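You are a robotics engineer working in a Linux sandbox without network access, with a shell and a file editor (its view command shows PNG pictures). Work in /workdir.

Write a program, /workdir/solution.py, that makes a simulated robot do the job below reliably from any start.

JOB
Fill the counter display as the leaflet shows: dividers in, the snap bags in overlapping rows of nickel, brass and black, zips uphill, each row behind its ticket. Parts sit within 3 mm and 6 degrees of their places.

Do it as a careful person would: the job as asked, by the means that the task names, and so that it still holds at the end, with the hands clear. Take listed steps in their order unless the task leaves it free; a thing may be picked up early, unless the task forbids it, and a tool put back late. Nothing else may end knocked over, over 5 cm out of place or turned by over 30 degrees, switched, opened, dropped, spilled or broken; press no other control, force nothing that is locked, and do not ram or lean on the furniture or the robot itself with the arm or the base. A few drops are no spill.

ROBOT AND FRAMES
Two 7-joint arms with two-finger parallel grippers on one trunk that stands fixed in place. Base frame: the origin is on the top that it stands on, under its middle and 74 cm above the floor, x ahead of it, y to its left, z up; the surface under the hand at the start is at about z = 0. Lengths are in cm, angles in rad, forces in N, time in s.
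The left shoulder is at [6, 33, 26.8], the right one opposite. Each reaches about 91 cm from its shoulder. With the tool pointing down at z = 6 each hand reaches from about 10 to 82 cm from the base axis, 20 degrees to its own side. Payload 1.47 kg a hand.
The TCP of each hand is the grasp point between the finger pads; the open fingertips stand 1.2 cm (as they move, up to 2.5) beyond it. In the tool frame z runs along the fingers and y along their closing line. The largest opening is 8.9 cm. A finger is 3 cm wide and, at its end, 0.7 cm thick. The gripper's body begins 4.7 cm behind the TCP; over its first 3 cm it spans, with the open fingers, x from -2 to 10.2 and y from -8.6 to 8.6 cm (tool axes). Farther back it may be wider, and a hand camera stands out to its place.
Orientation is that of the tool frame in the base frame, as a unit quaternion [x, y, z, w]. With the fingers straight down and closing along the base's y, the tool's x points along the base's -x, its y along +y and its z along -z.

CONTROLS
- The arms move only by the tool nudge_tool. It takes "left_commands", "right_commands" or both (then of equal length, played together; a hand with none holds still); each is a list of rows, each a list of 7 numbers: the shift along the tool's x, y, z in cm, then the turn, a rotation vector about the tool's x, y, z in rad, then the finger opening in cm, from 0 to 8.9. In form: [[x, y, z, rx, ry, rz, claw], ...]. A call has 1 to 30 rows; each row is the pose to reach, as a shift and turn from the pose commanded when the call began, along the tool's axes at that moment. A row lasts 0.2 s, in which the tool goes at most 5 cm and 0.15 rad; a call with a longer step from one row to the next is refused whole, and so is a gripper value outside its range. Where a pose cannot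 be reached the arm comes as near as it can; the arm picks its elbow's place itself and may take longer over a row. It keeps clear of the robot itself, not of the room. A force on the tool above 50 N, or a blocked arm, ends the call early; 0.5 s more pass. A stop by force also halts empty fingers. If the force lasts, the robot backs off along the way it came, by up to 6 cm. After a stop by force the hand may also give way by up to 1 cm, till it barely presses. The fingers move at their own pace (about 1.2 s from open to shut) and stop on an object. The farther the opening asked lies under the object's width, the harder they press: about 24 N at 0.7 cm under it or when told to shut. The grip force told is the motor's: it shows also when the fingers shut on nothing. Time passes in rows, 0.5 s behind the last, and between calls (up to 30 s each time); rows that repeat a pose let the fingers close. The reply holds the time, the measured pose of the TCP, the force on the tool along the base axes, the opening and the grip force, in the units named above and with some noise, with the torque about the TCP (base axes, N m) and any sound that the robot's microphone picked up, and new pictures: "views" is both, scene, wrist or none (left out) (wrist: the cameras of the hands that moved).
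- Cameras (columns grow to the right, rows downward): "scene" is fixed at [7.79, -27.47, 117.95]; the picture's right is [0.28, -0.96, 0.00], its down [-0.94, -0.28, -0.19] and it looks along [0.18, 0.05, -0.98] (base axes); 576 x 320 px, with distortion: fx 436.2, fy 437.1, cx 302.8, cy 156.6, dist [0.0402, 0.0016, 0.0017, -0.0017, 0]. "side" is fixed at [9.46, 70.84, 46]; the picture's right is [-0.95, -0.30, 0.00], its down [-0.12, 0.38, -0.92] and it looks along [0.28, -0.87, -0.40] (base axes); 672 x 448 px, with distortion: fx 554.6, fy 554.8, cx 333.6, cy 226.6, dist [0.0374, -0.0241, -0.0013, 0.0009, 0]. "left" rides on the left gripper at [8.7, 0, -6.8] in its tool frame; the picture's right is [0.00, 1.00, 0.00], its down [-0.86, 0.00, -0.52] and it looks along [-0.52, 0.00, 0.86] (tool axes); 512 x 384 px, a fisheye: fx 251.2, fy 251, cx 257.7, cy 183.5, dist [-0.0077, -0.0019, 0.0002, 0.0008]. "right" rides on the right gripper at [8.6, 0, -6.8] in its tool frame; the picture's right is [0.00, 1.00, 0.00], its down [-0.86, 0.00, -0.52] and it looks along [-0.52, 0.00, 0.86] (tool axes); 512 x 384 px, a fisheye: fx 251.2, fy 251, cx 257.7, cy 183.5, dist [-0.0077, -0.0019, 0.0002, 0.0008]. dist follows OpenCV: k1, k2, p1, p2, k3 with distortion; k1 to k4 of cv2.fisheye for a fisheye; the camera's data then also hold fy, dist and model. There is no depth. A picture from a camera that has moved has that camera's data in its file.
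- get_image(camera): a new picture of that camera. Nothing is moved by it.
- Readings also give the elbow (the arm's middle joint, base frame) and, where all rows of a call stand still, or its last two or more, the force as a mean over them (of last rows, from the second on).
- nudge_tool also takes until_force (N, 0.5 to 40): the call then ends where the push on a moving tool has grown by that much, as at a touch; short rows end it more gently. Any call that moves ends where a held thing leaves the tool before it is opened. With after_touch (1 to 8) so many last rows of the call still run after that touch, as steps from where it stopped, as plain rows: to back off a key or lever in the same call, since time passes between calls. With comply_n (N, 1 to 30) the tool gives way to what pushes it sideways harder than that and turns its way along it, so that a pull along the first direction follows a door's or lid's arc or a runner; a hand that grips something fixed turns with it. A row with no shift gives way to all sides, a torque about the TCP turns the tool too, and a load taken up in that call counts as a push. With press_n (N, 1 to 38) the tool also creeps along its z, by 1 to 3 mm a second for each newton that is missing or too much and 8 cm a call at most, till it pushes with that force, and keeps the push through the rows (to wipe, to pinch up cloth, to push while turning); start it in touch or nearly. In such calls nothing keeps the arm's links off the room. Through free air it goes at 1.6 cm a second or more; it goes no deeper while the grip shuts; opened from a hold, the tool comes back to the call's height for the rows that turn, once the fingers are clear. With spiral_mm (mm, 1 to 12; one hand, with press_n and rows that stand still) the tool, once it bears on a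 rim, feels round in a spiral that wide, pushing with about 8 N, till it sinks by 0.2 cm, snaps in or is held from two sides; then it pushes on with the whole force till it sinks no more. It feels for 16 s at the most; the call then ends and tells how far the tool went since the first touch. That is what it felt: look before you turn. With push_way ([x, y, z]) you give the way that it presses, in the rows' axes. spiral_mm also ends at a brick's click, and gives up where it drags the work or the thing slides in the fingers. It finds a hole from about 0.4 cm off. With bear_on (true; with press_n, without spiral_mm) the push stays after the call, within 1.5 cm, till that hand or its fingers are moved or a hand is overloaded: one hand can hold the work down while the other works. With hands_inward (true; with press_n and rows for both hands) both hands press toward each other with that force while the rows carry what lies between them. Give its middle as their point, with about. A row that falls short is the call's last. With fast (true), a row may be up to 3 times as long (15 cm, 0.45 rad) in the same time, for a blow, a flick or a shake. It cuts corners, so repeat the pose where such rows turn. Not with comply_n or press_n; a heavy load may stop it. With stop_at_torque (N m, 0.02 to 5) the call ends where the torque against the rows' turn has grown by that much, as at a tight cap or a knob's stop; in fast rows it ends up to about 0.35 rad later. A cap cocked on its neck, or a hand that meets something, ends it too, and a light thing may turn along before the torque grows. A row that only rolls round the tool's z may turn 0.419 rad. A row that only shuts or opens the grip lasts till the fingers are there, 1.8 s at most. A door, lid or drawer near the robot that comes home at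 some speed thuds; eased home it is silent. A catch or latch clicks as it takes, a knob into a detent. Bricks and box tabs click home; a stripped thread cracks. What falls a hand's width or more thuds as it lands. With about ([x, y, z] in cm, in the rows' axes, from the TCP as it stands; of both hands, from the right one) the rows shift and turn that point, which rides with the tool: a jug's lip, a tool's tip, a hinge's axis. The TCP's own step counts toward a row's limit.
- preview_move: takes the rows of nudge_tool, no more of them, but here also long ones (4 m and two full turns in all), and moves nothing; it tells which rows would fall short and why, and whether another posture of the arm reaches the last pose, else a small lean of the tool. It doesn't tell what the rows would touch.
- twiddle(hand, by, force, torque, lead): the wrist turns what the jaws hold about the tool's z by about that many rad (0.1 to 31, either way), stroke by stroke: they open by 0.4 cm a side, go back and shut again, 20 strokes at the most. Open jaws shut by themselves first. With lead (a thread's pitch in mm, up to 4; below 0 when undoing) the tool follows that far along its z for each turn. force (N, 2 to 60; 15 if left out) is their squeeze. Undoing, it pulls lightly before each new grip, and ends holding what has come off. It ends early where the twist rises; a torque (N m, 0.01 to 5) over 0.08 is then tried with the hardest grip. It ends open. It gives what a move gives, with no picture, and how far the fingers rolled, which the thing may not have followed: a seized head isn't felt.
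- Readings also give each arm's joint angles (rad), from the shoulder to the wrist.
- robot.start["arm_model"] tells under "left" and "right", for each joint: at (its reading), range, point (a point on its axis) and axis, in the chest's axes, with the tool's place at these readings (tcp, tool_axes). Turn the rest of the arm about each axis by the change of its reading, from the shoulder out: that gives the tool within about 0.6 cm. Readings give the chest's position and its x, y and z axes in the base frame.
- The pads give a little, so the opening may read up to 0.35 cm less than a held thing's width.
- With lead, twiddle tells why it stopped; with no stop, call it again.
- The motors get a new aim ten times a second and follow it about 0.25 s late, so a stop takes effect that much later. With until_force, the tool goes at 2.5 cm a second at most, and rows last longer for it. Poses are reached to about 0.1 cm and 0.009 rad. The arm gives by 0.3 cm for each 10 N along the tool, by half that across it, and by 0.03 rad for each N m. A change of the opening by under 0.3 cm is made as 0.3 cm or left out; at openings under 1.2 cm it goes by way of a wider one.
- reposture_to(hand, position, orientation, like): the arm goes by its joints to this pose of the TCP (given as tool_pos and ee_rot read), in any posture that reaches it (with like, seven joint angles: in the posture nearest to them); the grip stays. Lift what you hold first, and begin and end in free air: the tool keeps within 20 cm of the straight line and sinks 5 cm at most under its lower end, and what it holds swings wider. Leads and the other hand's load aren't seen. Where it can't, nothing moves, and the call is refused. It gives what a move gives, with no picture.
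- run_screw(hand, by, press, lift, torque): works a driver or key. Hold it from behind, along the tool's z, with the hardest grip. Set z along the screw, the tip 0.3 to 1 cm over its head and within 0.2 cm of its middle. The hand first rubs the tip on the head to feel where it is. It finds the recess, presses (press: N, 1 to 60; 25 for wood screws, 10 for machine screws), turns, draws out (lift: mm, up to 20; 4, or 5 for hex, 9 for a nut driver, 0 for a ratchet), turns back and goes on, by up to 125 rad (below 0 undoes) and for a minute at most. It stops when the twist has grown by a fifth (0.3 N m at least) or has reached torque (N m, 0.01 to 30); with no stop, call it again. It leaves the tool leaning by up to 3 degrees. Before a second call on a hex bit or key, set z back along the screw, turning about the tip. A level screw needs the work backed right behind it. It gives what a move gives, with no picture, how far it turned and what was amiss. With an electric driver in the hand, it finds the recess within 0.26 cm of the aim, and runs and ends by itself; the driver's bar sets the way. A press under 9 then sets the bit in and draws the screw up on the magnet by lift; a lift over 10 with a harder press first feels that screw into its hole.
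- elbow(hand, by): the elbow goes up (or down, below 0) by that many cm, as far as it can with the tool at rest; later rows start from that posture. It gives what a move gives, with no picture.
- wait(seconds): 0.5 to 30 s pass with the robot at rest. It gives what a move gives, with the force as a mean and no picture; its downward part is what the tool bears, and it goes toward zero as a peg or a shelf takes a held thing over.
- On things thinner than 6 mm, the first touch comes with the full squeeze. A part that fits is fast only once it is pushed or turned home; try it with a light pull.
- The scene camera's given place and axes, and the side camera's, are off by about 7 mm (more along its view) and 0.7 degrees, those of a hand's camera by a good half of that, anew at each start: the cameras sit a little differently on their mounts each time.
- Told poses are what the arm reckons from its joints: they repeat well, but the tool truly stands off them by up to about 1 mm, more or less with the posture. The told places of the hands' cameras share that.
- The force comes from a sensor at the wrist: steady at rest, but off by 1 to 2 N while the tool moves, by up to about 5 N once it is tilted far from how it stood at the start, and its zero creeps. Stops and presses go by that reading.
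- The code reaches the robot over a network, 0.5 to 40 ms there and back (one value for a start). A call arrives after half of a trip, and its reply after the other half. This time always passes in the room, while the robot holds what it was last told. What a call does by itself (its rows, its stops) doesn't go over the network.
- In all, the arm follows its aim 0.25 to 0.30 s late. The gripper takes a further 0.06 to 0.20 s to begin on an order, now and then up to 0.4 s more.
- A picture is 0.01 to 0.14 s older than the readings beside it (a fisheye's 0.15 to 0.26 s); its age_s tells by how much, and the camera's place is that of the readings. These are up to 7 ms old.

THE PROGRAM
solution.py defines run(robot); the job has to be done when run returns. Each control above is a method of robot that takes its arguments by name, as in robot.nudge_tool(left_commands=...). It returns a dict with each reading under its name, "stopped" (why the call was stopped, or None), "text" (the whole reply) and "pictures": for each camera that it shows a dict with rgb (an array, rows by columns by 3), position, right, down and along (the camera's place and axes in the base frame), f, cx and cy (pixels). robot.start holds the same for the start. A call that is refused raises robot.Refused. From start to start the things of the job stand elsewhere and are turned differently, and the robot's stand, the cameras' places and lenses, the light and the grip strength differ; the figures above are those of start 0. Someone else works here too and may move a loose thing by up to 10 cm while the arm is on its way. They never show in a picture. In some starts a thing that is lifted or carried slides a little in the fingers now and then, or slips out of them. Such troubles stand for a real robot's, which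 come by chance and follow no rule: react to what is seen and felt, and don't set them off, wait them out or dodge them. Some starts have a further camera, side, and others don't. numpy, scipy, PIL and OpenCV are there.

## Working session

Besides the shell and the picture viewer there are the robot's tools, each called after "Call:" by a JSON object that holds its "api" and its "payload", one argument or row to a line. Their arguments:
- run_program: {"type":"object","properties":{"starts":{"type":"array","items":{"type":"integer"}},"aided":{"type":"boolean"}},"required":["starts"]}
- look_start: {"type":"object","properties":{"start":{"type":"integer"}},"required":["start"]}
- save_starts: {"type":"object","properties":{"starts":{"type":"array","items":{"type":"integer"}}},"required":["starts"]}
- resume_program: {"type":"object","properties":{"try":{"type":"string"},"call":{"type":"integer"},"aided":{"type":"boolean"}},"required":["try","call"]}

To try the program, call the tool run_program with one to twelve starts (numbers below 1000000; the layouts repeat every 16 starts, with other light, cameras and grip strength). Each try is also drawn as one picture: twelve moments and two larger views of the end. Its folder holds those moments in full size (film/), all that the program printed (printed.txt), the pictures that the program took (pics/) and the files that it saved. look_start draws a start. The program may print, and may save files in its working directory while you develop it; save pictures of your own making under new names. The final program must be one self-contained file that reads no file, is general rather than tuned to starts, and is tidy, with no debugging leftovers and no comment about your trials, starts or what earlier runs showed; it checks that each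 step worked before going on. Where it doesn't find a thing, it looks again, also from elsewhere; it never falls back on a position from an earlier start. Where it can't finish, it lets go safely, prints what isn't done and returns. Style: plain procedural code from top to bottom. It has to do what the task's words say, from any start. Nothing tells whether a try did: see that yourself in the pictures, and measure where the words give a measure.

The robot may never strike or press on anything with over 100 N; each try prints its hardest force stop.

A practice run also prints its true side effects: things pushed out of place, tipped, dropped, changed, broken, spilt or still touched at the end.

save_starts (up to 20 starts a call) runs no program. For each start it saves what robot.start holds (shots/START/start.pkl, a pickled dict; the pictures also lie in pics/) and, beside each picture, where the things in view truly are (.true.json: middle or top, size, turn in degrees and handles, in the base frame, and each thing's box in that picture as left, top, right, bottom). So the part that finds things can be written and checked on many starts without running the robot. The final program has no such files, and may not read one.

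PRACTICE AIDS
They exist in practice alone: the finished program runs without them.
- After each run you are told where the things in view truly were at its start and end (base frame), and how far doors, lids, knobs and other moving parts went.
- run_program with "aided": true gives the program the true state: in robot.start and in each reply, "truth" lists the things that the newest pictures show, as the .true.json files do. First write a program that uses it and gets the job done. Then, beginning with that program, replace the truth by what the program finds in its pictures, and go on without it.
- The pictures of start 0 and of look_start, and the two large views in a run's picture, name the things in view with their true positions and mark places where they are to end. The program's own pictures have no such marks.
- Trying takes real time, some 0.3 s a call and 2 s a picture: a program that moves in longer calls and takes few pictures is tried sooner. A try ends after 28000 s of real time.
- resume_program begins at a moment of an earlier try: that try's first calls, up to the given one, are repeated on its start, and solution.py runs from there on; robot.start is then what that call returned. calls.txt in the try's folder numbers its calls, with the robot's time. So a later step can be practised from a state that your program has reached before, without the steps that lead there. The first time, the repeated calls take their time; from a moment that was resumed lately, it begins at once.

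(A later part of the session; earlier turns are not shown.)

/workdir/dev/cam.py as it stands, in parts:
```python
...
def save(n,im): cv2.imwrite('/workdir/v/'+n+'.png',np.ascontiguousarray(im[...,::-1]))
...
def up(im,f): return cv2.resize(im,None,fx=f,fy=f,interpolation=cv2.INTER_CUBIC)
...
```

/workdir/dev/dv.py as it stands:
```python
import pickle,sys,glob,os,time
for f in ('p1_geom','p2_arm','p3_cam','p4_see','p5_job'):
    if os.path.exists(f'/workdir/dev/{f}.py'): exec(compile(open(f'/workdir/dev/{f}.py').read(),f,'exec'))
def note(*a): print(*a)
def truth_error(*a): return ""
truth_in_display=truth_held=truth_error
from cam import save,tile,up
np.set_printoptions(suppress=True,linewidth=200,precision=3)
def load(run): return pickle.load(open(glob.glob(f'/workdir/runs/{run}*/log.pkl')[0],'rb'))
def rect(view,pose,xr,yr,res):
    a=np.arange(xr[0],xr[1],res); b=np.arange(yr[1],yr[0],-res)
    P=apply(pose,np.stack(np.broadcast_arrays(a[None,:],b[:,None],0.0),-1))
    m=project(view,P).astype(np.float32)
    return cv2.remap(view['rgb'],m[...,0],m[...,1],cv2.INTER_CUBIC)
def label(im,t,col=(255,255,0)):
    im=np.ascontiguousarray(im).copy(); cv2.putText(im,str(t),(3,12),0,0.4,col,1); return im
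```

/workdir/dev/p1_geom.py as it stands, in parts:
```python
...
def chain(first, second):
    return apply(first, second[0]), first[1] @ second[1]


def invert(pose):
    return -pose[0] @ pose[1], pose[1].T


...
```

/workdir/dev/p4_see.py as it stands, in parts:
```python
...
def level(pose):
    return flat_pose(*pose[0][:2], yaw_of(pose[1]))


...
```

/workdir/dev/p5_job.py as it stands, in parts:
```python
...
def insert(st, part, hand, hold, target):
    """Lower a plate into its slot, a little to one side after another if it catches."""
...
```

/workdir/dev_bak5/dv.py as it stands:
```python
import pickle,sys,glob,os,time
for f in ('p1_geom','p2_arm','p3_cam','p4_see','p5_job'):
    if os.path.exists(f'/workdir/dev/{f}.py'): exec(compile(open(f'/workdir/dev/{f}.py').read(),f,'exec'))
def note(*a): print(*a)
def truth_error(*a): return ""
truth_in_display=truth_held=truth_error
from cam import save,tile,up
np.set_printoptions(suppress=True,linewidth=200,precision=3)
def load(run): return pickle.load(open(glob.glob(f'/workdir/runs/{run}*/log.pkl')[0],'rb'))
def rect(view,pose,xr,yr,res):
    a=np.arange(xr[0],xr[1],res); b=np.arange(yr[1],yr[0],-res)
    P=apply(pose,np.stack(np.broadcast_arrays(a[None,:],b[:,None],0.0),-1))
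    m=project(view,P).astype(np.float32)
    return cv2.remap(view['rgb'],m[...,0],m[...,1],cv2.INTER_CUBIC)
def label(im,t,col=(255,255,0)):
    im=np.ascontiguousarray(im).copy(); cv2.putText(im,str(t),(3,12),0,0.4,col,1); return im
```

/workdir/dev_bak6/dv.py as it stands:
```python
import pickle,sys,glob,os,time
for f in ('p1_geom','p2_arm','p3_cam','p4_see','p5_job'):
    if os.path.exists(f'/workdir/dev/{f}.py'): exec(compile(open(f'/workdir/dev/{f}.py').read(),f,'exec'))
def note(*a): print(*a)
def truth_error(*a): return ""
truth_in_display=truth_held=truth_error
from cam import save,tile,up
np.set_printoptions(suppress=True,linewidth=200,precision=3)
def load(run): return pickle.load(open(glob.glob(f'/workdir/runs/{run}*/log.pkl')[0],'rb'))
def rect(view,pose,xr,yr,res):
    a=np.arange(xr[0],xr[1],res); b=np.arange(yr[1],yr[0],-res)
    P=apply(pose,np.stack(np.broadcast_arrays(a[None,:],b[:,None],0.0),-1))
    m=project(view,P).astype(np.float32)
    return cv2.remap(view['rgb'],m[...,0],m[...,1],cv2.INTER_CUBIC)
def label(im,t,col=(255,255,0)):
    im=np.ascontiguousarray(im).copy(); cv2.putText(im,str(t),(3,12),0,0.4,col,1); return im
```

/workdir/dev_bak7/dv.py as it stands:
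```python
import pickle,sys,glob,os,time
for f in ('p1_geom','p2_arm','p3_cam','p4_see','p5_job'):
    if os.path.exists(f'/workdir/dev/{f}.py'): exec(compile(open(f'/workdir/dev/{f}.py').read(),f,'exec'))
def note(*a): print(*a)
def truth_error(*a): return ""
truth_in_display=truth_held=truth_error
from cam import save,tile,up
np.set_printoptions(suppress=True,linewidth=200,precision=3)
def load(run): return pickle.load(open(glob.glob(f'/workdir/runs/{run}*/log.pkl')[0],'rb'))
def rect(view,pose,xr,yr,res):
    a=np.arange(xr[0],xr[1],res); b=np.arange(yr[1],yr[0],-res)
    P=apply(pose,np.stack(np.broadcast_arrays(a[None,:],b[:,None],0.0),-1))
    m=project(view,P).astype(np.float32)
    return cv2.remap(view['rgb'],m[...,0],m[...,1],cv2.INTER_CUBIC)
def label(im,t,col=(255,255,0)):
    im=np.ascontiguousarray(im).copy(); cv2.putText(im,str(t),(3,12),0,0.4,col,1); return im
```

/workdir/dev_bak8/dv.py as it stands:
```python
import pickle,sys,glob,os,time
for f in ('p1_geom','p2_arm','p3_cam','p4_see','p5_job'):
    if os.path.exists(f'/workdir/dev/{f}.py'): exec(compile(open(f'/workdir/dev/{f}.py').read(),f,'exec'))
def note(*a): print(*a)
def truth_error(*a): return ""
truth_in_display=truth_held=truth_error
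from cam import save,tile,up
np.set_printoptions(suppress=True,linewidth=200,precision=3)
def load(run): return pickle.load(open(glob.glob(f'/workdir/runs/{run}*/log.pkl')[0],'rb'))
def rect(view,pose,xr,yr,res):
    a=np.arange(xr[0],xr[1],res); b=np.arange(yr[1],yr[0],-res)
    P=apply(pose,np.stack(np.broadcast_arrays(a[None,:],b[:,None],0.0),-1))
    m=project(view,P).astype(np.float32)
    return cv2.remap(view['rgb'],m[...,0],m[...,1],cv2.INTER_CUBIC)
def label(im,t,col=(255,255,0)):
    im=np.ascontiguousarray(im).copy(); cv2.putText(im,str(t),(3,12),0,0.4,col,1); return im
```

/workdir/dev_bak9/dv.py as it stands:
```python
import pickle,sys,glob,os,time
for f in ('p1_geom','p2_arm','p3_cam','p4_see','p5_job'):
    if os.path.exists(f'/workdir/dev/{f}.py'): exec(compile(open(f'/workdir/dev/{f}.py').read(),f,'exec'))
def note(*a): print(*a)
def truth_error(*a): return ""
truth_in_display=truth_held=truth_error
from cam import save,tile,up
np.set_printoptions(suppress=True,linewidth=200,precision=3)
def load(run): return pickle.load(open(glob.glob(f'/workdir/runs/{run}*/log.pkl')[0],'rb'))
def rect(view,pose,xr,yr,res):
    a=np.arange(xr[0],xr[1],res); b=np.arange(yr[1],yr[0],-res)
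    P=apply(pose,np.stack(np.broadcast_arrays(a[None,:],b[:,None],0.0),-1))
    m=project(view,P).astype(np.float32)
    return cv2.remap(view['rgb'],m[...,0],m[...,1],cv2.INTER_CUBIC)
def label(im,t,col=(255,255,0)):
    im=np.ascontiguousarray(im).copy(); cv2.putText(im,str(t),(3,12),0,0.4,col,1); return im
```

Call:
{"api": "run_program", "payload": {
  "starts": [139,141,142,143,144,145,146,148,149,150],
  "aided": true
}}

```text
start 139: the program ran to its end; ended at 457 s after 323 calls; force stops 0; side effects: none; picture: runs/040_start139/film.png
truly, at the start (base frame, cm): counter display middle [27.3, -20.2, 2.3], turned -84.0 degrees; nickel snap bag middle [13.3, -1.1, 0.9], turned -80.0 degrees; nickel snap bag middle [37.7, 7.2, 0.9], turned -93.0 degrees; nickel snap bag middle [16.1, -58.6, 0.9], turned -84.0 degrees; brass snap bag middle [18.3, 18.3, 0.9], turned 33.0 degrees; brass snap bag middle [30.3, -0.9, 0.9], turned -78.0 degrees; brass snap bag middle [23.8, -39.4, 0.9], turned -100.0 degrees; black snap bag middle [22.5, 7.1, 0.9], turned -90.0 degrees; black snap bag middle [42.9, 18.4, 0.9], turned -57.0 degrees; black snap bag middle [13.6, -48.2, 0.9], turned -70.0 degrees; row divider middle [47.1, -49.2, 2.7], turned -7.0 degrees; row divider middle [50.7, -49.7, 2.7], turned -7.0 degrees; nickel ticket middle [38.5, -55.6, 2.2], turned -77.0 degrees; brass ticket middle [35.0, -40.4, 2.2], turned -77.0 degrees; black ticket middle [36.8, -48.0, 2.2], turned -77.0 degrees; white snap cap middle [27.8, -72.6, 0.9], turned -90.0 degrees
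truly, at the end (base frame, cm): counter display middle [27.3, -20.2, 2.3], turned -84.0 degrees; nickel snap bag middle [33.0, -11.3, 3.2], turned -84.0 degrees; nickel snap bag middle [37.7, 7.2, 0.9], turned -93.0 degrees; nickel snap bag middle [16.1, -58.6, 0.9], turned -84.0 degrees; brass snap bag middle [18.3, 18.3, 0.9], turned 33.0 degrees; brass snap bag middle [33.8, -19.4, 3.2], turned -84.0 degrees; brass snap bag middle [23.8, -39.4, 0.9], turned -100.0 degrees; black snap bag middle [28.1, -20.3, 3.2], turned -84.0 degrees; black snap bag middle [42.9, 18.4, 0.9], turned -57.0 degrees; black snap bag middle [13.6, -48.2, 0.9], turned -70.0 degrees; row divider middle [27.9, -16.0, 2.9], turned 96.0 degrees; row divider middle [28.7, -24.2, 2.9], turned 96.0 degrees; nickel ticket middle [38.5, -55.6, 2.2], turned -77.0 degrees; brass ticket middle [35.0, -40.4, 2.2], turned -77.0 degrees; black ticket middle [36.8, -48.0, 2.2], turned -77.0 degrees; ticket rest middle [36.8, -48.0, 0.8], turned -77.0 degrees
real 686 s, 66 pictures, 4 done

start 141: the program ran to its end; ended at 494 s after 339 calls; force stops 0; side effects: none; picture: runs/040_start141/film.png
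truly, at the start (base frame, cm): counter display middle [26.7, -21.3, 2.3], turned -95.0 degrees; nickel snap bag middle [22.8, -1.0, 0.9], turned -108.0 degrees; nickel snap bag middle [44.9, 9.7, 0.9], turned -84.0 degrees; nickel snap bag middle [13.3, -57.6, 0.9], turned -110.0 degrees; brass snap bag middle [23.8, 17.5, 0.9], turned -121.0 degrees; brass snap bag middle [34.4, 2.2, 0.9], turned 173.0 degrees; brass snap bag middle [20.5, -39.5, 0.9], turned -82.0 degrees; black snap bag middle [11.0, 5.5, 0.9], turned -76.0 degrees; black snap bag middle [40.2, 17.8, 0.9], turned -90.0 degrees; black snap bag middle [20.2, -47.6, 0.9], turned -86.0 degrees; row divider middle [40.7, -49.1, 2.7], turned -5.0 degrees; row divider middle [44.3, -49.4, 2.7], turned -5.0 degrees; nickel ticket middle [33.5, -55.8, 2.2], turned -90.0 degrees; brass ticket middle [33.5, -40.2, 2.2], turned -90.0 degrees; black ticket middle [33.5, -48.0, 2.2], turned -90.0 degrees; counter display leaflet middle [62.9, -26.7, 13.3], turned -97.0 degrees
truly, at the end (base frame, cm): counter display middle [26.7, -21.3, 2.3], turned -95.0 degrees; nickel snap bag middle [33.9, -13.6, 3.2], turned -95.0 degrees; nickel snap bag middle [44.9, 9.7, 0.9], turned -84.0 degrees; nickel snap bag middle [13.3, -57.6, 0.9], turned -110.0 degrees; brass snap bag middle [23.8, 17.5, 0.9], turned -121.0 degrees; brass snap bag middle [33.2, -21.9, 3.2], turned -95.0 degrees; brass snap bag middle [20.5, -39.5, 0.9], turned -82.0 degrees; black snap bag middle [11.0, 5.5, 0.9], turned -76.0 degrees; black snap bag middle [27.4, -21.4, 3.2], turned -95.0 degrees; black snap bag middle [20.2, -47.6, 0.9], turned -86.0 degrees; row divider middle [27.3, -25.5, 2.9], turned 85.0 degrees; row divider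 middle [28.0, -17.3, 2.9], turned 85.0 degrees; nickel ticket middle [33.5, -55.8, 2.2], turned -90.0 degrees; brass ticket middle [33.5, -40.2, 2.2], turned -90.0 degrees; black ticket middle [33.5, -48.0, 2.2], turned -90.0 degrees; ticket rest middle [33.5, -48.0, 0.8], turned -90.0 degrees
real 711 s, 70 pictures, 4 done

start 142: the program ran to its end; ended at 408 s after 257 calls; force stops 0; side effects: none; picture: runs/040_start142/film.png
truly, at the start (base frame, cm): counter display middle [29.9, -20.6, 2.3], turned -86.0 degrees; nickel snap bag middle [25.5, -0.7, 0.9], turned -37.0 degrees; nickel snap bag middle [36.8, 7.9, 0.9], turned -82.0 degrees; nickel snap bag middle [24.1, -58.1, 0.9], turned -108.0 degrees; brass snap bag middle [12.2, 5.5, 0.9], turned -70.0 degrees; brass snap bag middle [36.9, -2.2, 0.9], turned -81.0 degrees; brass snap bag middle [24.4, -40.1, 0.9], turned -84.0 degrees; black snap bag middle [24.8, 11.8, 0.9], turned -90.0 degrees; black snap bag middle [45.0, 19.4, 0.9], turned -87.0 degrees; black snap bag middle [22.7, -49.0, 0.9], turned -99.0 degrees; row divider middle [41.4, -50.1, 2.7], turned -2.0 degrees; row divider middle [45.0, -50.2, 2.7], turned -2.0 degrees; nickel ticket middle [33.6, -55.6, 2.2], turned -95.0 degrees; brass ticket middle [34.9, -40.1, 2.2], turned -95.0 degrees; black ticket middle [34.3, -47.9, 2.2], turned -95.0 degrees; counter display leaflet middle [62.9, -18.2, 13.3], turned -80.0 degrees
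truly, at the end (base frame, cm): counter display middle [29.9, -20.6, 2.3], turned -86.0 degrees; nickel snap bag middle [29.1, -20.8, 3.5], turned -85.0 degrees; nickel snap bag middle [36.8, 7.9, 0.9], turned -82.0 degrees; nickel snap bag middle [24.1, -58.1, 0.9], turned -108.0 degrees; brass snap bag middle [12.2, 5.5, 0.9], turned -70.0 degrees; brass snap bag middle [36.9, -2.2, 0.9], turned -81.0 degrees; brass snap bag middle [24.4, -40.1, 0.9], turned -84.0 degrees; black snap bag middle [24.8, 11.8, 0.9], turned -90.0 degrees; black snap bag middle [45.0, 19.4, 0.9], turned -87.0 degrees; black snap bag middle [22.7, -49.0, 0.9], turned -99.0 degrees; row divider middle [31.2, -24.6, 2.9], turned 94.0 degrees; row divider middle [30.5, -16.4, 2.9], turned 94.0 degrees; nickel ticket middle [33.6, -55.6, 2.2], turned -95.0 degrees; brass ticket middle [34.9, -40.1, 2.2], turned -95.0 degrees; black ticket middle [34.3, -47.9, 2.2], turned -95.0 degrees; ticket rest middle [34.3, -47.9, 0.8], turned -95.0 degrees
real 572 s, 48 pictures, 2 done

start 143: the program ran to its end; ended at 401 s after 251 calls; force stops 0; side effects: none; picture: runs/040_start143/film.png
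truly, at the start (base frame, cm): counter display middle [36.6, -20.2, 2.3], turned 15.0 degrees; nickel snap bag middle [12.4, -10.8, 0.9], turned 56.0 degrees; nickel snap bag middle [46.9, 9.4, 0.9], turned -81.0 degrees; nickel snap bag middle [20.0, -57.3, 0.9], turned -75.0 degrees; brass snap bag middle [15.5, 16.8, 0.9], turned -96.0 degrees; brass snap bag middle [27.2, -1.1, 0.9], turned -80.0 degrees; brass snap bag middle [24.8, -41.4, 0.9], turned -89.0 degrees; black snap bag middle [15.0, 4.4, 0.9], turned -56.0 degrees; black snap bag middle [27.6, 16.0, 0.9], turned 121.0 degrees; black snap bag middle [19.6, -48.9, 0.9], turned -85.0 degrees; row divider middle [40.4, -47.5, 2.7], turned -6.0 degrees; row divider middle [44.0, -47.9, 2.7], turned -6.0 degrees; nickel ticket middle [33.5, -55.8, 2.2], turned -90.0 degrees; brass ticket middle [33.5, -40.2, 2.2], turned -90.0 degrees; black ticket middle [33.5, -48.0, 2.2], turned -90.0 degrees; counter display leaflet middle [65.8, -16.5, 13.3], turned -95.0 degrees
truly, at the end (base frame, cm): counter display middle [36.6, -20.2, 2.3], turned 15.0 degrees; nickel snap bag middle [36.4, -20.5, 3.4], turned 14.0 degrees; nickel snap bag middle [46.9, 9.4, 0.9], turned -81.0 degrees; nickel snap bag middle [20.0, -57.3, 0.9], turned -75.0 degrees; brass snap bag middle [15.5, 16.8, 0.9], turned -96.0 degrees; brass snap bag middle [27.2, -1.1, 0.9], turned -80.0 degrees; brass snap bag middle [24.8, -41.4, 0.9], turned -89.0 degrees; black snap bag middle [15.0, 4.4, 0.9], turned -56.0 degrees; black snap bag middle [27.6, 16.0, 0.9], turned 121.0 degrees; black snap bag middle [19.6, -48.9, 0.9], turned -85.0 degrees; row divider middle [40.3, -18.2, 2.9], turned 15.0 degrees; row divider middle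 [32.4, -20.3, 2.9], turned 14.0 degrees; nickel ticket middle [33.5, -55.8, 2.2], turned -90.0 degrees; brass ticket middle [33.5, -40.2, 2.2], turned -90.0 degrees; black ticket middle [33.5, -48.0, 2.2], turned -90.0 degrees; counter display leaflet middle [65.8, -16.5, 13.3], turned -95.0 degrees
real 559 s, 46 pictures, 2 done

start 144: the program ran to its end; ended at 446 s after 398 calls; force stops 0; side effects: none; picture: runs/040_start144/film.png
truly, at the start (base frame, cm): counter display middle [28.5, -19.9, 2.3], turned -80.0 degrees; nickel snap bag middle [22.3, 0.0, 0.9], turned -80.0 degrees; nickel snap bag middle [38.5, 9.4, 0.9], turned -94.0 degrees; nickel snap bag middle [15.8, -56.4, 0.9], turned -79.0 degrees; brass snap bag middle [24.5, 18.8, 0.9], turned -117.0 degrees; brass snap bag middle [37.9, 0.6, 0.9], turned -91.0 degrees; brass snap bag middle [25.9, -40.8, 0.9], turned 90.0 degrees; black snap bag middle [20.9, 9.1, 0.9], turned -74.0 degrees; black snap bag middle [44.1, 18.7, 0.9], turned -73.0 degrees; black snap bag middle [19.7, -47.9, 0.9], turned -93.0 degrees; row divider middle [49.6, -46.9, 2.7], turned -22.0 degrees; row divider middle [53.0, -48.3, 2.7], turned -22.0 degrees; nickel ticket middle [35.4, -55.9, 2.2], turned -98.0 degrees; brass ticket middle [37.6, -40.5, 2.2], turned -98.0 degrees; black ticket middle [36.5, -48.2, 2.2], turned -98.0 degrees; counter display leaflet middle [58.6, -11.0, 13.3], turned -98.0 degrees
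truly, at the end (base frame, cm): counter display middle [28.6, -19.9, 2.3], turned -80.0 degrees; nickel snap bag middle [22.3, 0.0, 0.9], turned -80.0 degrees; nickel snap bag middle [38.5, 9.4, 0.9], turned -94.0 degrees; nickel snap bag middle [24.8, -28.4, 3.5], turned -50.0 degrees; brass snap bag middle [24.5, 18.8, 0.9], turned -117.0 degrees; brass snap bag middle [37.9, 0.6, 0.9], turned -91.0 degrees; brass snap bag middle [25.9, -40.8, 0.9], turned 90.0 degrees; black snap bag middle [20.9, 9.1, 0.9], turned -74.0 degrees; black snap bag middle [44.1, 18.7, 0.9], turned -73.0 degrees; black snap bag middle [19.7, -47.9, 0.9], turned -93.0 degrees; row divider middle [28.8, -15.7, 2.9], turned 100.0 degrees; row divider middle [30.3, -23.7, 2.9], turned 100.0 degrees; nickel ticket middle [35.4, -55.9, 2.2], turned -98.0 degrees; brass ticket middle [37.6, -40.5, 2.2], turned -98.0 degrees; black ticket middle [36.5, -48.2, 2.2], turned -98.0 degrees; ticket rest middle [36.5, -48.2, 0.8], turned -98.0 degrees
real 669 s, 46 pictures, 2 done

start 145: the program ran to its end; ended at 459 s after 324 calls; force stops 0; side effects: none; picture: runs/040_start145/film.png
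truly, at the start (base frame, cm): counter display middle [35.8, -19.7, 2.3], turned 19.0 degrees; nickel snap bag middle [19.0, 0.8, 0.9], turned -96.0 degrees; nickel snap bag middle [37.6, 8.6, 0.9], turned -88.0 degrees; nickel snap bag middle [18.9, -56.4, 0.9], turned -98.0 degrees; brass snap bag middle [16.8, 17.5, 0.9], turned -92.0 degrees; brass snap bag middle [40.4, 0.0, 0.9], turned -85.0 degrees; brass snap bag middle [22.0, -40.8, 0.9], turned -88.0 degrees; black snap bag middle [21.9, 10.2, 0.9], turned -87.0 degrees; black snap bag middle [36.7, 17.9, 0.9], turned -17.0 degrees; black snap bag middle [21.9, -47.7, 0.9], turned -91.0 degrees; row divider middle [45.9, -50.6, 2.7], turned -3.0 degrees; row divider middle [49.5, -50.8, 2.7], turned -3.0 degrees; nickel ticket middle [34.8, -56.0, 2.2], turned -84.0 degrees; brass ticket middle [33.0, -40.5, 2.2], turned -84.0 degrees; black ticket middle [33.9, -48.3, 2.2], turned -84.0 degrees; counter display leaflet middle [66.0, -19.9, 13.3], turned -86.0 degrees
truly, at the end (base frame, cm): counter display middle [35.8, -19.7, 2.3], turned 19.0 degrees; nickel snap bag middle [19.0, 0.8, 0.9], turned -96.0 degrees; nickel snap bag middle [25.9, -16.2, 3.2], turned 19.0 degrees; nickel snap bag middle [18.9, -56.4, 0.9], turned -98.0 degrees; brass snap bag middle [16.8, 17.5, 0.9], turned -92.0 degrees; brass snap bag middle [33.7, -13.5, 3.2], turned 19.0 degrees; brass snap bag middle [22.0, -40.8, 0.9], turned -88.0 degrees; black snap bag middle [35.6, -19.0, 3.2], turned -161.0 degrees; black snap bag middle [36.7, 17.9, 0.9], turned -17.0 degrees; black snap bag middle [21.9, -47.7, 0.9], turned -91.0 degrees; row divider middle [39.3, -17.4, 2.9], turned 19.0 degrees; row divider middle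 [31.6, -20.2, 2.9], turned 19.0 degrees; nickel ticket middle [34.8, -56.0, 2.2], turned -84.0 degrees; brass ticket middle [33.0, -40.5, 2.2], turned -84.0 degrees; black ticket middle [33.9, -48.3, 2.2], turned -84.0 degrees; counter display leaflet middle [66.0, -19.9, 13.3], turned -86.0 degrees
real 672 s, 64 pictures, 4 done

start 146: the program ran to its end; ended at 416 s after 272 calls; force stops 0; side effects: none; picture: runs/040_start146/film.png
truly, at the start (base frame, cm): counter display middle [35.9, -18.2, 2.3], turned -172.0 degrees; nickel snap bag middle [14.7, -9.3, 0.9], turned -113.0 degrees; nickel snap bag middle [47.1, 6.9, 0.9], turned -98.0 degrees; nickel snap bag middle [19.9, -57.7, 0.9], turned -78.0 degrees; brass snap bag middle [17.5, 16.5, 0.9], turned -103.0 degrees; brass snap bag middle [34.3, -0.7, 0.9], turned -91.0 degrees; brass snap bag middle [21.2, -36.8, 0.9], turned -84.0 degrees; black snap bag middle [18.6, 4.6, 0.9], turned -75.0 degrees; black snap bag middle [37.9, 16.5, 0.9], turned -123.0 degrees; black snap bag middle [22.2, -46.1, 0.9], turned -125.0 degrees; row divider middle [46.1, -48.2, 2.7], turned 31.0 degrees; row divider middle [49.2, -46.4, 2.7], turned 31.0 degrees; nickel ticket middle [33.9, -53.0, 2.2], turned -86.0 degrees; brass ticket middle [33.0, -37.4, 2.2], turned -86.0 degrees; black ticket middle [33.4, -45.2, 2.2], turned -86.0 degrees; counter display leaflet middle [64.1, -12.3, 13.3], turned -88.0 degrees
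truly, at the end (base frame, cm): counter display middle [35.9, -18.2, 2.3], turned -172.0 degrees; nickel snap bag middle [14.7, -9.3, 0.9], turned -113.0 degrees; nickel snap bag middle [45.7, 6.9, 0.9], turned 82.0 degrees; nickel snap bag middle [19.9, -57.7, 0.9], turned -78.0 degrees; brass snap bag middle [17.5, 16.5, 0.9], turned -103.0 degrees; brass snap bag middle [34.3, -0.7, 0.9], turned -91.0 degrees; brass snap bag middle [21.2, -36.8, 0.9], turned -84.0 degrees; black snap bag middle [18.6, 4.6, 0.9], turned -75.0 degrees; black snap bag middle [37.9, 16.5, 0.9], turned -123.0 degrees; black snap bag middle [22.2, -46.1, 0.9], turned -125.0 degrees; row divider middle [32.0, -19.6, 2.9], turned 8.0 degrees; row divider middle [40.1, -18.5, 2.9], turned 8.0 degrees; nickel ticket middle [33.9, -53.0, 2.2], turned -86.0 degrees; brass ticket middle [33.0, -37.4, 2.2], turned -86.0 degrees; black ticket middle [33.4, -45.2, 2.2], turned -86.0 degrees; counter display leaflet middle [64.1, -12.3, 13.3], turned -88.0 degrees
real 590 s, 51 pictures, 2 done

start 148: the program ran to its end; ended at 615 s after 438 calls; force stops 0; side effects: none; picture: runs/040_start148/film.png
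truly, at the start (base frame, cm): counter display middle [27.5, -19.5, 2.3], turned 180.0 degrees; nickel snap bag middle [20.0, -1.9, 0.9], turned -87.0 degrees; nickel snap bag middle [37.9, 9.6, 0.9], turned -96.0 degrees; nickel snap bag middle [20.9, -57.5, 0.9], turned -82.0 degrees; brass snap bag middle [20.7, 20.1, 0.9], turned -74.0 degrees; brass snap bag middle [37.8, -2.3, 0.9], turned -75.0 degrees; brass snap bag middle [21.0, -37.5, 0.9], turned -63.0 degrees; black snap bag middle [13.1, 6.0, 0.9], turned -97.0 degrees; black snap bag middle [44.6, 19.2, 0.9], turned -77.0 degrees; black snap bag middle [17.5, -46.4, 0.9], turned -91.0 degrees; row divider middle [41.0, -46.3, 2.7], turned 11.0 degrees; row divider middle [44.6, -45.7, 2.7], turned 11.0 degrees; nickel ticket middle [32.6, -54.9, 2.2], turned -91.0 degrees; brass ticket middle [32.8, -39.3, 2.2], turned -91.0 degrees; black ticket middle [32.7, -47.1, 2.2], turned -91.0 degrees; white snap cap middle [27.8, -72.6, 0.9], turned -90.0 degrees
truly, at the end (base frame, cm): counter display middle [27.5, -19.5, 2.3], turned 180.0 degrees; nickel snap bag middle [35.8, -26.0, 3.2], turned 180.0 degrees; nickel snap bag middle [35.8, -20.2, 3.2], turned 180.0 degrees; nickel snap bag middle [20.9, -57.5, 0.9], turned -82.0 degrees; brass snap bag middle [20.7, 20.1, 0.9], turned -74.0 degrees; brass snap bag middle [27.5, -26.0, 3.2], turned 180.0 degrees; brass snap bag middle [27.6, -20.2, 3.2], turned 180.0 degrees; black snap bag middle [19.2, -26.0, 3.2], turned 180.0 degrees; black snap bag middle [44.6, 19.2, 0.9], turned -77.0 degrees; black snap bag middle [17.5, -46.4, 0.9], turned -91.0 degrees; row divider middle [31.7, -20.4, 3.5], turned 0.0 degrees; row divider middle [23.4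, -20.4, 3.5], turned 180.0 degrees; nickel ticket middle [32.6, -54.9, 2.2], turned -91.0 degrees; brass ticket middle [32.8, -39.3, 2.2], turned -91.0 degrees; black ticket middle [32.7, -47.1, 2.2], turned -91.0 degrees; ticket rest middle [32.7, -47.1, 0.8], turned -91.0 degrees
real 949 s, 62 pictures, 7 done

start 149: the program ran to its end; ended at 451 s after 316 calls; force stops 0; side effects: none; picture: runs/040_start149/film.png
truly, at the start (base frame, cm): counter display middle [33.0, -19.9, 2.3], turned -89.0 degrees; nickel snap bag middle [16.9, -6.1, 0.9], turned 177.0 degrees; nickel snap bag middle [37.6, 9.1, 0.9], turned -104.0 degrees; nickel snap bag middle [17.0, -60.4, 0.9], turned 118.0 degrees; brass snap bag middle [10.6, 12.6, 0.9], turned -116.0 degrees; brass snap bag middle [36.9, -2.5, 0.9], turned -81.0 degrees; brass snap bag middle [20.4, -40.4, 0.9], turned -96.0 degrees; black snap bag middle [25.3, 11.5, 0.9], turned -88.0 degrees; black snap bag middle [24.8, 19.2, 0.9], turned -88.0 degrees; black snap bag middle [18.1, -50.8, 0.9], turned -73.0 degrees; row divider middle [40.1, -45.4, 2.7], turned 2.0 degrees; row divider middle [43.7, -45.3, 2.7], turned 2.0 degrees; nickel ticket middle [32.5, -57.6, 2.2], turned -93.0 degrees; brass ticket middle [33.2, -42.1, 2.2], turned -93.0 degrees; black ticket middle [32.8, -49.8, 2.2], turned -93.0 degrees; counter display leaflet middle [60.7, -26.7, 13.3], turned -83.0 degrees
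truly, at the end (base frame, cm): counter display middle [33.0, -19.9, 2.3], turned -89.0 degrees; nickel snap bag middle [39.4, -11.6, 3.2], turned -89.0 degrees; nickel snap bag middle [37.6, 9.1, 0.9], turned -104.0 degrees; nickel snap bag middle [17.0, -60.4, 0.9], turned 118.0 degrees; brass snap bag middle [10.6, 12.6, 0.9], turned -116.0 degrees; brass snap bag middle [33.7, -20.0, 3.2], turned -89.0 degrees; brass snap bag middle [20.4, -40.4, 0.9], turned -96.0 degrees; black snap bag middle [25.3, 11.5, 0.9], turned -88.0 degrees; black snap bag middle [24.8, 19.2, 0.9], turned -88.0 degrees; black snap bag middle [18.1, -50.8, 0.9], turned -73.0 degrees; row divider middle [34.0, -24.0, 2.9], turned 91.0 degrees; row divider middle [33.9, -15.8, 2.9], turned 91.0 degrees; nickel ticket middle [32.5, -57.6, 2.2], turned -93.0 degrees; brass ticket middle [33.2, -42.1, 2.2], turned -93.0 degrees; black ticket middle [32.8, -49.8, 2.2], turned -93.0 degrees; counter display leaflet middle [60.7, -26.7, 13.3], turned -83.0 degrees
real 666 s, 67 pictures, 3 done

start 150: the program ran to its end; ended at 569 s after 416 calls; force stops 0; side effects: none; picture: runs/040_start150/film.png
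truly, at the start (base frame, cm): counter display middle [32.9, -18.0, 2.3], turned -89.0 degrees; nickel snap bag middle [12.1, -11.5, 0.9], turned -72.0 degrees; nickel snap bag middle [48.7, 1.6, 0.9], turned -103.0 degrees; nickel snap bag middle [16.7, -58.6, 0.9], turned -109.0 degrees; brass snap bag middle [12.7, 14.5, 0.9], turned 160.0 degrees; brass snap bag middle [36.4, 4.3, 0.9], turned -95.0 degrees; brass snap bag middle [17.5, -37.6, 0.9], turned 161.0 degrees; black snap bag middle [13.3, 3.2, 0.9], turned -85.0 degrees; black snap bag middle [28.0, 19.9, 0.9], turned -95.0 degrees; black snap bag middle [17.0, -48.2, 0.9], turned -105.0 degrees; row divider middle [42.6, -48.2, 2.7], turned -12.0 degrees; row divider middle [46.1, -48.9, 2.7], turned -12.0 degrees; nickel ticket middle [32.4, -56.8, 2.2], turned -90.0 degrees; brass ticket middle [32.5, -41.2, 2.2], turned -90.0 degrees; black ticket middle [32.4, -49.0, 2.2], turned -90.0 degrees; white snap cap middle [27.8, -72.6, 0.9], turned -90.0 degrees
truly, at the end (base frame, cm): counter display middle [32.9, -18.0, 2.3], turned -89.0 degrees; nickel snap bag middle [39.4, -9.7, 3.2], turned -89.0 degrees; nickel snap bag middle [48.7, 1.6, 0.9], turned -103.0 degrees; nickel snap bag middle [16.7, -58.6, 0.9], turned -109.0 degrees; brass snap bag middle [12.7, 14.5, 0.9], turned 160.0 degrees; brass snap bag middle [39.5, -17.8, 3.2], turned -89.0 degrees; brass snap bag middle [17.5, -37.6, 0.9], turned 161.0 degrees; black snap bag middle [33.6, -18.0, 3.2], turned -89.0 degrees; black snap bag middle [28.0, 19.9, 0.9], turned -95.0 degrees; black snap bag middle [17.0, -48.2, 0.9], turned -105.0 degrees; row divider middle [33.9, -22.2, 2.9], turned 91.0 degrees; row divider middle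 [33.8, -14.0, 2.9], turned 91.0 degrees; nickel ticket middle [32.4, -56.8, 2.2], turned -90.0 degrees; brass ticket middle [32.5, -41.2, 2.2], turned -90.0 degrees; black ticket middle [32.4, -49.0, 2.2], turned -90.0 degrees; counter display leaflet middle [63.5, -25.5, 13.3], turned -91.0 degrees
real 868 s, 81 pictures, 4 done
```

```bash
cd /workdir; cat > dev/rb.sh <<'E'
#!/bin/bash
# compact recovery report: run, start, lines
grep -E "DROP|SETBACK|RECOV|GAVE|drag|pinch|lane|relay|missed|stray level" runs/$1_start$2/notes.txt | grep -v "slipped out\|SETBACK the fingers missed" | sed -E 's/ +/ /g; s/\[\(\[.*//; s/SETBACK the //; s/(\.[0-9]{2})[0-9]+/\1/g; s/^\[([0-9]+)\|[0-9]+\]/\1/; s/stray level/S/; s/\[ /[/g' | cut -c1-${4:-70} | head -${3:-14} | tr '\n' ';'; echo
E
chmod +x dev/rb.sh; for s in 139 142 144 146 150; do echo "== $s"; dev/rb.sh 040 $s 16; done
```

```text
== 139
26 DROP black bag 1.0 0.60 1 4;29 S [26.31 -22.00 3.05] -176.0 [-0.46 -0.02 0.89] ;29 pinch missed 1.74 6.01 [0.2, 0.1, 1.2];32 S [27.40 -21.09 2.71] 97.0 [-0.04 0.02 1.00] ;32 lane [1.00 0.20 -0.00] -6.00 1.66 True;32 drag [-0.10 1.00 0.00] [0.02 0.01 -0.06] [-0.2, -0.1, 1.8];32 dragged [-0.03 1.00 -0.15] [0.6, -2.0, 4.7];35 S [27.39 -20.41 2.86] 98.0 [-0.09 0.05 0.99] ;35 lane [0.50 0.20 -0.00] -2.0 2.87 True;35 drag [-0.05 0.50 0.00] [0.03 0.02 -0.16] [-0.2, -0.2, 1.3];35 dragged [-0.01 0.50 -0.20] [-0.1, -2.0, 5.0];38 S [27.27 -20.33 3.24] 94.0 [-0.22 -0.01 0.97] ;38 lane [0.30 0.20 0.00] -2.00 -1.36 True;40 missed 5.68;43 S [27.26 -20.29 3.41] 91.0 [-0.20 0.04 0.98] ;43 lane [0.30 0.30 0.00] -2.00 -4.90 True;
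== 142
20 DROP nickel bag 1.0 0.86 2 5;23 S [29.06 -22.15 4.61] -25.0 [-0.49 0.31 0.82] ;23 pinch missed 0.00 3.81 [-0.2, 0.2, 0.1];26 S [29.07 -22.14 4.94] -25.0 [-0.50 0.29 0.82] ;26 lane [1.40 -0.10 -0.00] 24.00 61.15 False;26 drag [0.16 1.50 0.00] [0.05 -0.02 -0.61] [-0.4, 0.0, 0.0];26 dragged [0.28 1.50 -1.53] [0.3, -2.4, 6.9];29 S [28.06 -22.24 5.00] -47.0 [0.04 -0.13 0.99] ;29 pinch missed 0.00 3.77 [0.0, 0.0, 0.0];32 S [27.99 -22.24 4.75] 133.0 [0.02 -0.07 1.00] ;32 lane [0.80 -1.80 0.00] 13.99 39.01 False;32 drag [-0.30 1.48 0.00] [0.00 0.00 -1.00] [-0.3, 0.2, 0.4];32 dragged [-0.20 1.53 -1.41] [-0.2, 0.1, 5.8];35 S [27.82 -20.46 4.05] -79.0 [0.13 0.13 0.98] ;35 pinch missed 0.00 3.77 [-0.1, 0.6, 0.8];38 S [27.80 -20.51 4.06] -79.0 [0.11 0.12 0.99] ;
== 144
18 DROP nickel bag 0.85 0.50 1 5;21 S [23.13 -27.49 3.89] -36.0 [0.01 -0.24 0.97] ;21 pinch missed 0.00 4.24 [-0.9, -1.9, 1.7];24 S [22.90 -27.56 3.94] 159.0 [0.09 -0.24 0.97] ;24 lane [-0.80 -2.60 -0.00] -2.00 58.19 True;24 drag [-1.53 -2.01 0.00] [-0.05 -0.01 -0.31] [0.0, -0.7, 0.0];24 dragged [-1.47 -1.85 -0.74] [-0.1, 2.8, 6.4];27 S [22.58 -28.98 4.38] 151.0 [-0.01 -0.12 0.99] ;27 pinch missed 0.00 4.28 [-1.6, 0.0, 3.7];30 S [22.83 -28.93 4.35] -29.0 [-0.15 -0.15 0.98] ;30 lane [0.00 -1.30 0.00] -24.00 50.70 False;30 drag [-0.29 -0.40 0.00] [-0.00 0.00 -1.00] [-0.5, -0.2, -0.1];30 dragged [-0.28 -0.42 -1.17] [-0.6, -0.9, 5.6];33 S [23.01 -28.92 4.36] -37.0 [-0.19 -0.10 0.98] ;33 pinch missed -0.00 4.12 [-1.7, -0.5, 6.2];36 S [23.09 -28.92 4.19] 143.0 [-0.11 -0.09 0.99] ;
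== 146
19 DROP nickel bag 1.0 0.78 3 6;22 S [35.29 -22.48 4.21] 151.0 [0.08 -0.09 0.99] ;22 pinch missed -0.00 3.81 [0.0, -0.1, 0.1];25 S [35.23 -22.47 4.13] -30.0 [0.04 -0.09 0.99] ;25 lane [1.60 -1.10 -0.00] -14.0 -38.66 False;25 drag [1.24 0.29 0.00] [0.02 0.03 -0.68] [-0.6, -0.3, 1.3];25 dragged [1.24 0.33 -0.94] [-1.4, -0.9, 5.2];28 S [37.20 -22.05 3.81] -171.0 [0.13 -0.11 0.99] ;28 pinch missed 0.00 3.75 [0.1, -0.2, 0.2];31 S [37.18 -21.98 3.87] -172.0 [0.06 -0.14 0.99] ;31 lane [-0.50 -0.80 0.00] 6.00 -0.54 False;31 drag [-0.49 -0.08 0.00] [0.12 -0.01 0.83] [0.2, -0.2, 0.1];31 dragged [-0.25 -0.02 0.75] [1.8, 0.1, 5.3];34 S [36.92 -22.12 3.92] 6.0 [0.08 -0.17 0.98] ;34 pinch missed 0.00 3.84 [-0.1, -0.4, -0.2];37 S [36.85 -22.05 3.86] 7.0 [0.03 -0.16 0.99] ;
== 150
22 DROP brass bag 0.7 0.33 1 5;25 S [32.49 -10.78 3.55] -128.0 [0.15 0.56 0.81] ;25 pinch missed 0.00 3.87 [-2.5, -1.5, 5.6];28 S [32.29 -10.24 3.62] -139.0 [0.28 0.53 0.80] ;28 lane [0.70 0.20 0.00] -24.00 -49.75 True;28 drag [0.12 0.41 0.00] [0.07 0.02 0.45] [-0.6, -0.2, 0.0];28 dragged [0.12 0.36 0.18] [0.0, -3.4, 5.9];31 S [33.30 -9.72 3.66] 55.0 [-0.01 0.41 0.91] ;31 pinched 0.15 4.77 24.8 [-0.5, 0.6, 1.8];35 RECOVERED brass bag 4;37 DROP black bag 1.0 0.63 2 6;40 S [32.97 -18.85 2.96] -91.0 [-0.06 -0.08 0.99] ;40 lane [0.90 0.10 0.00] 1.99 -1.71 True;40 drag [-0.01 0.90 0.00] [0.03 0.03 -0.15] [-0.3, 0.1, 0.3];40 dragged [0.08 0.93 -0.17] [-0.2, -2.4, 5.0];43 S [32.66 -17.94 3.01] -91.0 [-0.17 0.09 0.98] ;
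```

```bash
cd /workdir; for s in 139 141 145 149 150; do echo "== $s"; dev/rb.sh 040 $s 60 60 | tr ';' '\n' | grep -v " S \[\|dragged" | tail -9 | tr '\n' ';'; echo; done; grep -h "stands high\|seated TRUE" runs/040_start148/notes.txt | cut -c1-100; dev/rb.sh 040 148 60 50 | tr ';' '\n' | grep -v " S \[\|dragged"| tr '\n' ';'; python3 - <<'E'
import sys; sys.path.insert(0,'/workdir/dev')
from dv import *
L=load('040_start148'); last=None
for k,e in enumerate(L):
    z=[t['centre'][2] for t in e['truth'] if t['name']=='row divider']
    if k>14 and z!=last: print(k,z,end='; ')
    last=z
E
```

```text
== 139
50 missed 5.64;53 lane [0.20 0.20 0.00] -1.99 0.01 True;55 missed 5.68;58 lane [0.20 0.20 0.00] 1.99 0.14 True;60 missed 5.68;63 lane [0.20 0.20 0.00] -1.99 -0.28 True;65 missed 5.68;65 GAVE UP no black bag can be found and brought to its plac;;
== 141
54 missed 5.68;57 lane [0.10 0.30 0.00] -1.99 -0.35 True;59 missed 5.68;62 lane [0.00 0.30 -0.00] -6.00 -4.09 True;64 missed 5.68;67 lane [0.00 0.30 0.00] -2.0 -3.76 True;69 missed 5.68;69 GAVE UP no black bag can be found and brought to its plac;;
== 145
48 missed 5.73;51 lane [-0.00 2.20 0.00] 2.00 1.63 True;53 missed 5.73;56 lane [0.00 2.20 0.00] 2.00 0.23 True;58 missed 5.73;61 lane [-0.00 2.20 0.00] 1.99 0.59 True;63 missed 5.68;63 GAVE UP no black bag can be found and brought to its plac;;
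== 149
51 missed 5.68;54 lane [0.10 0.70 -0.00] 2.00 1.24 True;56 missed 5.68;59 lane [0.10 0.70 0.00] 1.99 0.99 True;61 missed 5.68;64 lane [0.10 0.70 0.00] 2.00 -4.08 True;66 missed 5.68;66 GAVE UP no brass bag can be found and brought to its plac;;
== 150
65 missed 5.73;68 lane [0.00 0.20 0.00] -4.00 -3.02 True;70 missed 5.73;73 lane [-0.10 0.30 -0.00] -4.0 -2.60 True;75 missed 5.73;78 lane [-0.00 0.30 -0.00] -4.0 -3.58 True;80 missed 5.73;80 GAVE UP no black bag can be found and brought to its plac;;
[10|69]   stands high by 0.01
[11|72]   seated TRUE [-4.10  0.89  2.90] yaw -180 tilt 0
[15|119]   stands high by -0.01
[16|122]   seated TRUE [4.10 0.81 2.90] yaw 0 tilt 0
18 DROP nickel bag 0.85 0.97 3 6;21 pinch missed 0.00 4.21 [-1.2, 0.7, 4.2];24 lane [-0.40 0.00 0.00] 10.0 -77.00 True;24 drag [-0.40 0.00 0.00] [0.05 0.03 0.55] [0.2, -;27 pinched 0.00 4.76 20.6 [-0.3, -0.1, 0.5];31 RECOVERED nickel bag 4;33 DROP brass bag 0.7 0.40 2 5;36 pinched 0.00 4.52 22.1 [1.0, -3.3, 6.0];39 pinched 0.03 4.73 20.7 [0.4, 0.6, 1.3];40 drag [-4.60 4.60 0.00] [0.03 0.01 0.05] [0.1, -;44 RECOVERED brass bag 4;54 DROP brass bag 0.85 0.94 1 4;57 pinched -0.00 4.55 22.9 [0.1, 2.3, 2.1];61 RECOVERED brass bag 2;;15 [2.9, 8.3]; 16 [2.9, 2.9]; 61 [3.5, 3.5]; 
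```

```bash
cd /workdir; for s in 141 149 150; do grep -B5 "  missed 5" runs/040_start$s/notes.txt | tail -6 | sed -E 's/ +/ /g' | cut -c1-110; done; python3 - <<'E'
import sys; sys.path.insert(0,'/workdir/dev')
from dv import *
ims=[]
for s,k in ((141,69),(150,80)):
    L=load('040_start%d'%s); e=L[k]; v=e['view']; ims.append(v['rgb'][60:384,100:420])
    D=level(e['display']); t=chain(invert(D),v['tool']); print(s,t[0],t[1][:,2],t[1][:,0])
save('a',up(np.hstack(ims),1.5) if False else np.hstack(ims))
E
```

```text
[67|472] stray level [ 26.51 -21.37 3.28] -98.0 [-0.30 -0.06 0.95] [([11.0, 5.5, 0.9], -76.0, 1), ([27.4, -21.
[67|472] lane [0.00 0.30 0.00] -2.0 -3.7666970618963167 True
[69|486] pile 0.54 [ 26.79 -20.99 2.00] err [-0.36 -0.64] 1.9
[69|491] lower short 1.45 [-0.3, -0.1, -0.2]
[69|492] lower short 1.45 [-0.2, 0.0, -0.4]
[69|492] missed 5.68
[64|434] stray level [ 32.77 -19.94 2.37] -94.0 [-0.43 0.15 0.89] [([10.6, 12.6, 0.9], -116.0, 1), ([33.7, -20
[64|434] lane [0.10 0.70 0.00] 2.000000000000001 -4.081822915255452 True
[66|443] pile 0.55 [ 33.23 -19.91 2.09] err [-0.10 -0.47] 1.9
[66|448] lower short 1.45 [0.3, -0.1, 1.0]
[66|449] lower short 1.45 [-0.4, -0.2, 1.8]
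[66|449] missed 5.68
[78|552] stray level [ 32.52 -17.83 3.47] 87.0 [-0.36 0.07 0.93] [([33.6, -18.0, 3.2], -89.0, 22), ([28.0, 19.
[78|552] lane [-0.00 0.30 -0.00] -4.0 -3.5817992210598426 True
[80|561] pile 0.58 [ 33.00 -17.65 2.04] err [-0.36 -0.60] 0.4
[80|566] lower short 1.53 [0.4, 0.4, -0.2]
[80|567] lower short 1.53 [0.1, 0.3, 0.1]
[80|567] missed 5.73
141 [ 0.048 -0.059 12.64 ] [ 0.    -0.13  -0.992] [-0.002 -0.992  0.13 ]
150 [-0.018 -0.427 12.47 ] [-0.002  0.024 -1.   ] [-0.001 -1.    -0.024]
```

View /workdir/v/a.png

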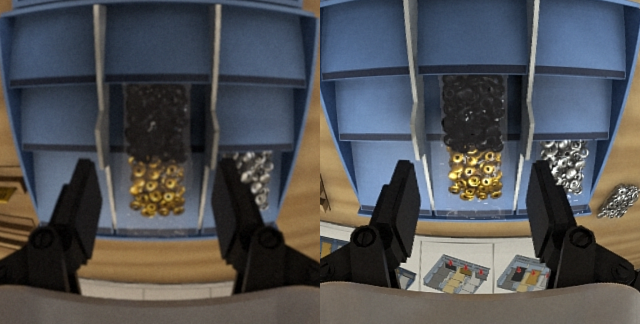

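```bash
cd /workdir
sed -n '/^\[58|/,$p' runs/040_start148/notes.txt | sed -E 's/ +/ /g' | cut -c1-150 | head -14; grep -h "gripped 4" runs/0{28,31,40}*/notes.txt | awk '{print $3}' | sort | uniq -c | tr '\n' ';'; python3 - <<'E'
import sys; sys.path.insert(0,'/workdir/dev')
from dv import *
L=load('040_start148'); print([(t['centre'],t['yaw'],t['tilt']) for t in L[61]['truth'] if t['name']=='row divider'])
for k in (60,61):
    e=L[k]; t=chain(invert(level(e['display'])),e['view']['tool']); print(k,t[0],t[1][:,2],t[1][:,1],e['view']['gap'])
E
```

```text
[58|583] pile 0.64 [ 20.85 -37.86 0.00] err [ 0.03 -0.88] -0.5
[58|583] flap 0.015 0.062 shine 0.78
[58|583] brass bag at [ 20.85 -37.86 0.00] plan right [ 0.00 -0.19 -0.98] [-1.74 -0.74 1.19 2.72 -2.50 -0.99 1.75]
[58|584] route 2 [-1.74 -0.74 1.19 2.72 -2.50 -0.99 1.75]
[59|590] pile 0.46 [ 20.78 -37.77 0.00] err [-0.07 -0.93] 2.5
[59|596] gripped 4.81 16.0 [-0.3, -0.3, 3.9]
[59|600] route 2 [ 0.68 -0.51 0.00 2.82 -0.19 0.97 2.37]
[59|600] REFUSED reposture_to it found no way there; nothing moved [-1.54 -0.57 1.06 2.67 -2.71 -0.96 2.02] [-0.17 -0.51 0.31 2.67 -1.14 0.17 2.37] [ 
[59|602] REFUSED reposture_to it found no way there; nothing moved [-0.87 -0.55 0.70 2.67 -1.91 -0.41 2.19] [-0.17 -0.51 0.31 2.67 -1.14 0.17 2.37] [ 
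[60|607] display 1.00 [ 27.57 -19.43 0.03] 179.84
[61|615] display 0.96 [ 27.54 -19.45 0.01] 179.83
[61|615] misfit 0.50 [-0.05 0.60 0.00] [-0.00 0.00 3.00] TRUE [-0.10 0.70 3.20] yaw 0 tilt 22
[61|615] RECOVERED brass bag 2
      1 4.56;      9 4.72;      2 4.73;     35 4.75;     80 4.76;     40 4.77;     10 4.79;     37 4.8;     12 4.81;      2 4.83;      4 4.84;      1 4.85;      1 4.87;[([31.7, -20.4, 3.5], 0.0, 4), ([23.4, -20.4, 3.5], 180.0, 4)]
60 [ 0.027 -0.077 12.46 ] [-0.004  0.198 -0.98 ] [ 1.    -0.003 -0.005] 4.76
61 [ 0.016 -0.071 13.45 ] [-0.003  0.197 -0.98 ] [ 1.    -0.004 -0.004] 5.41
```

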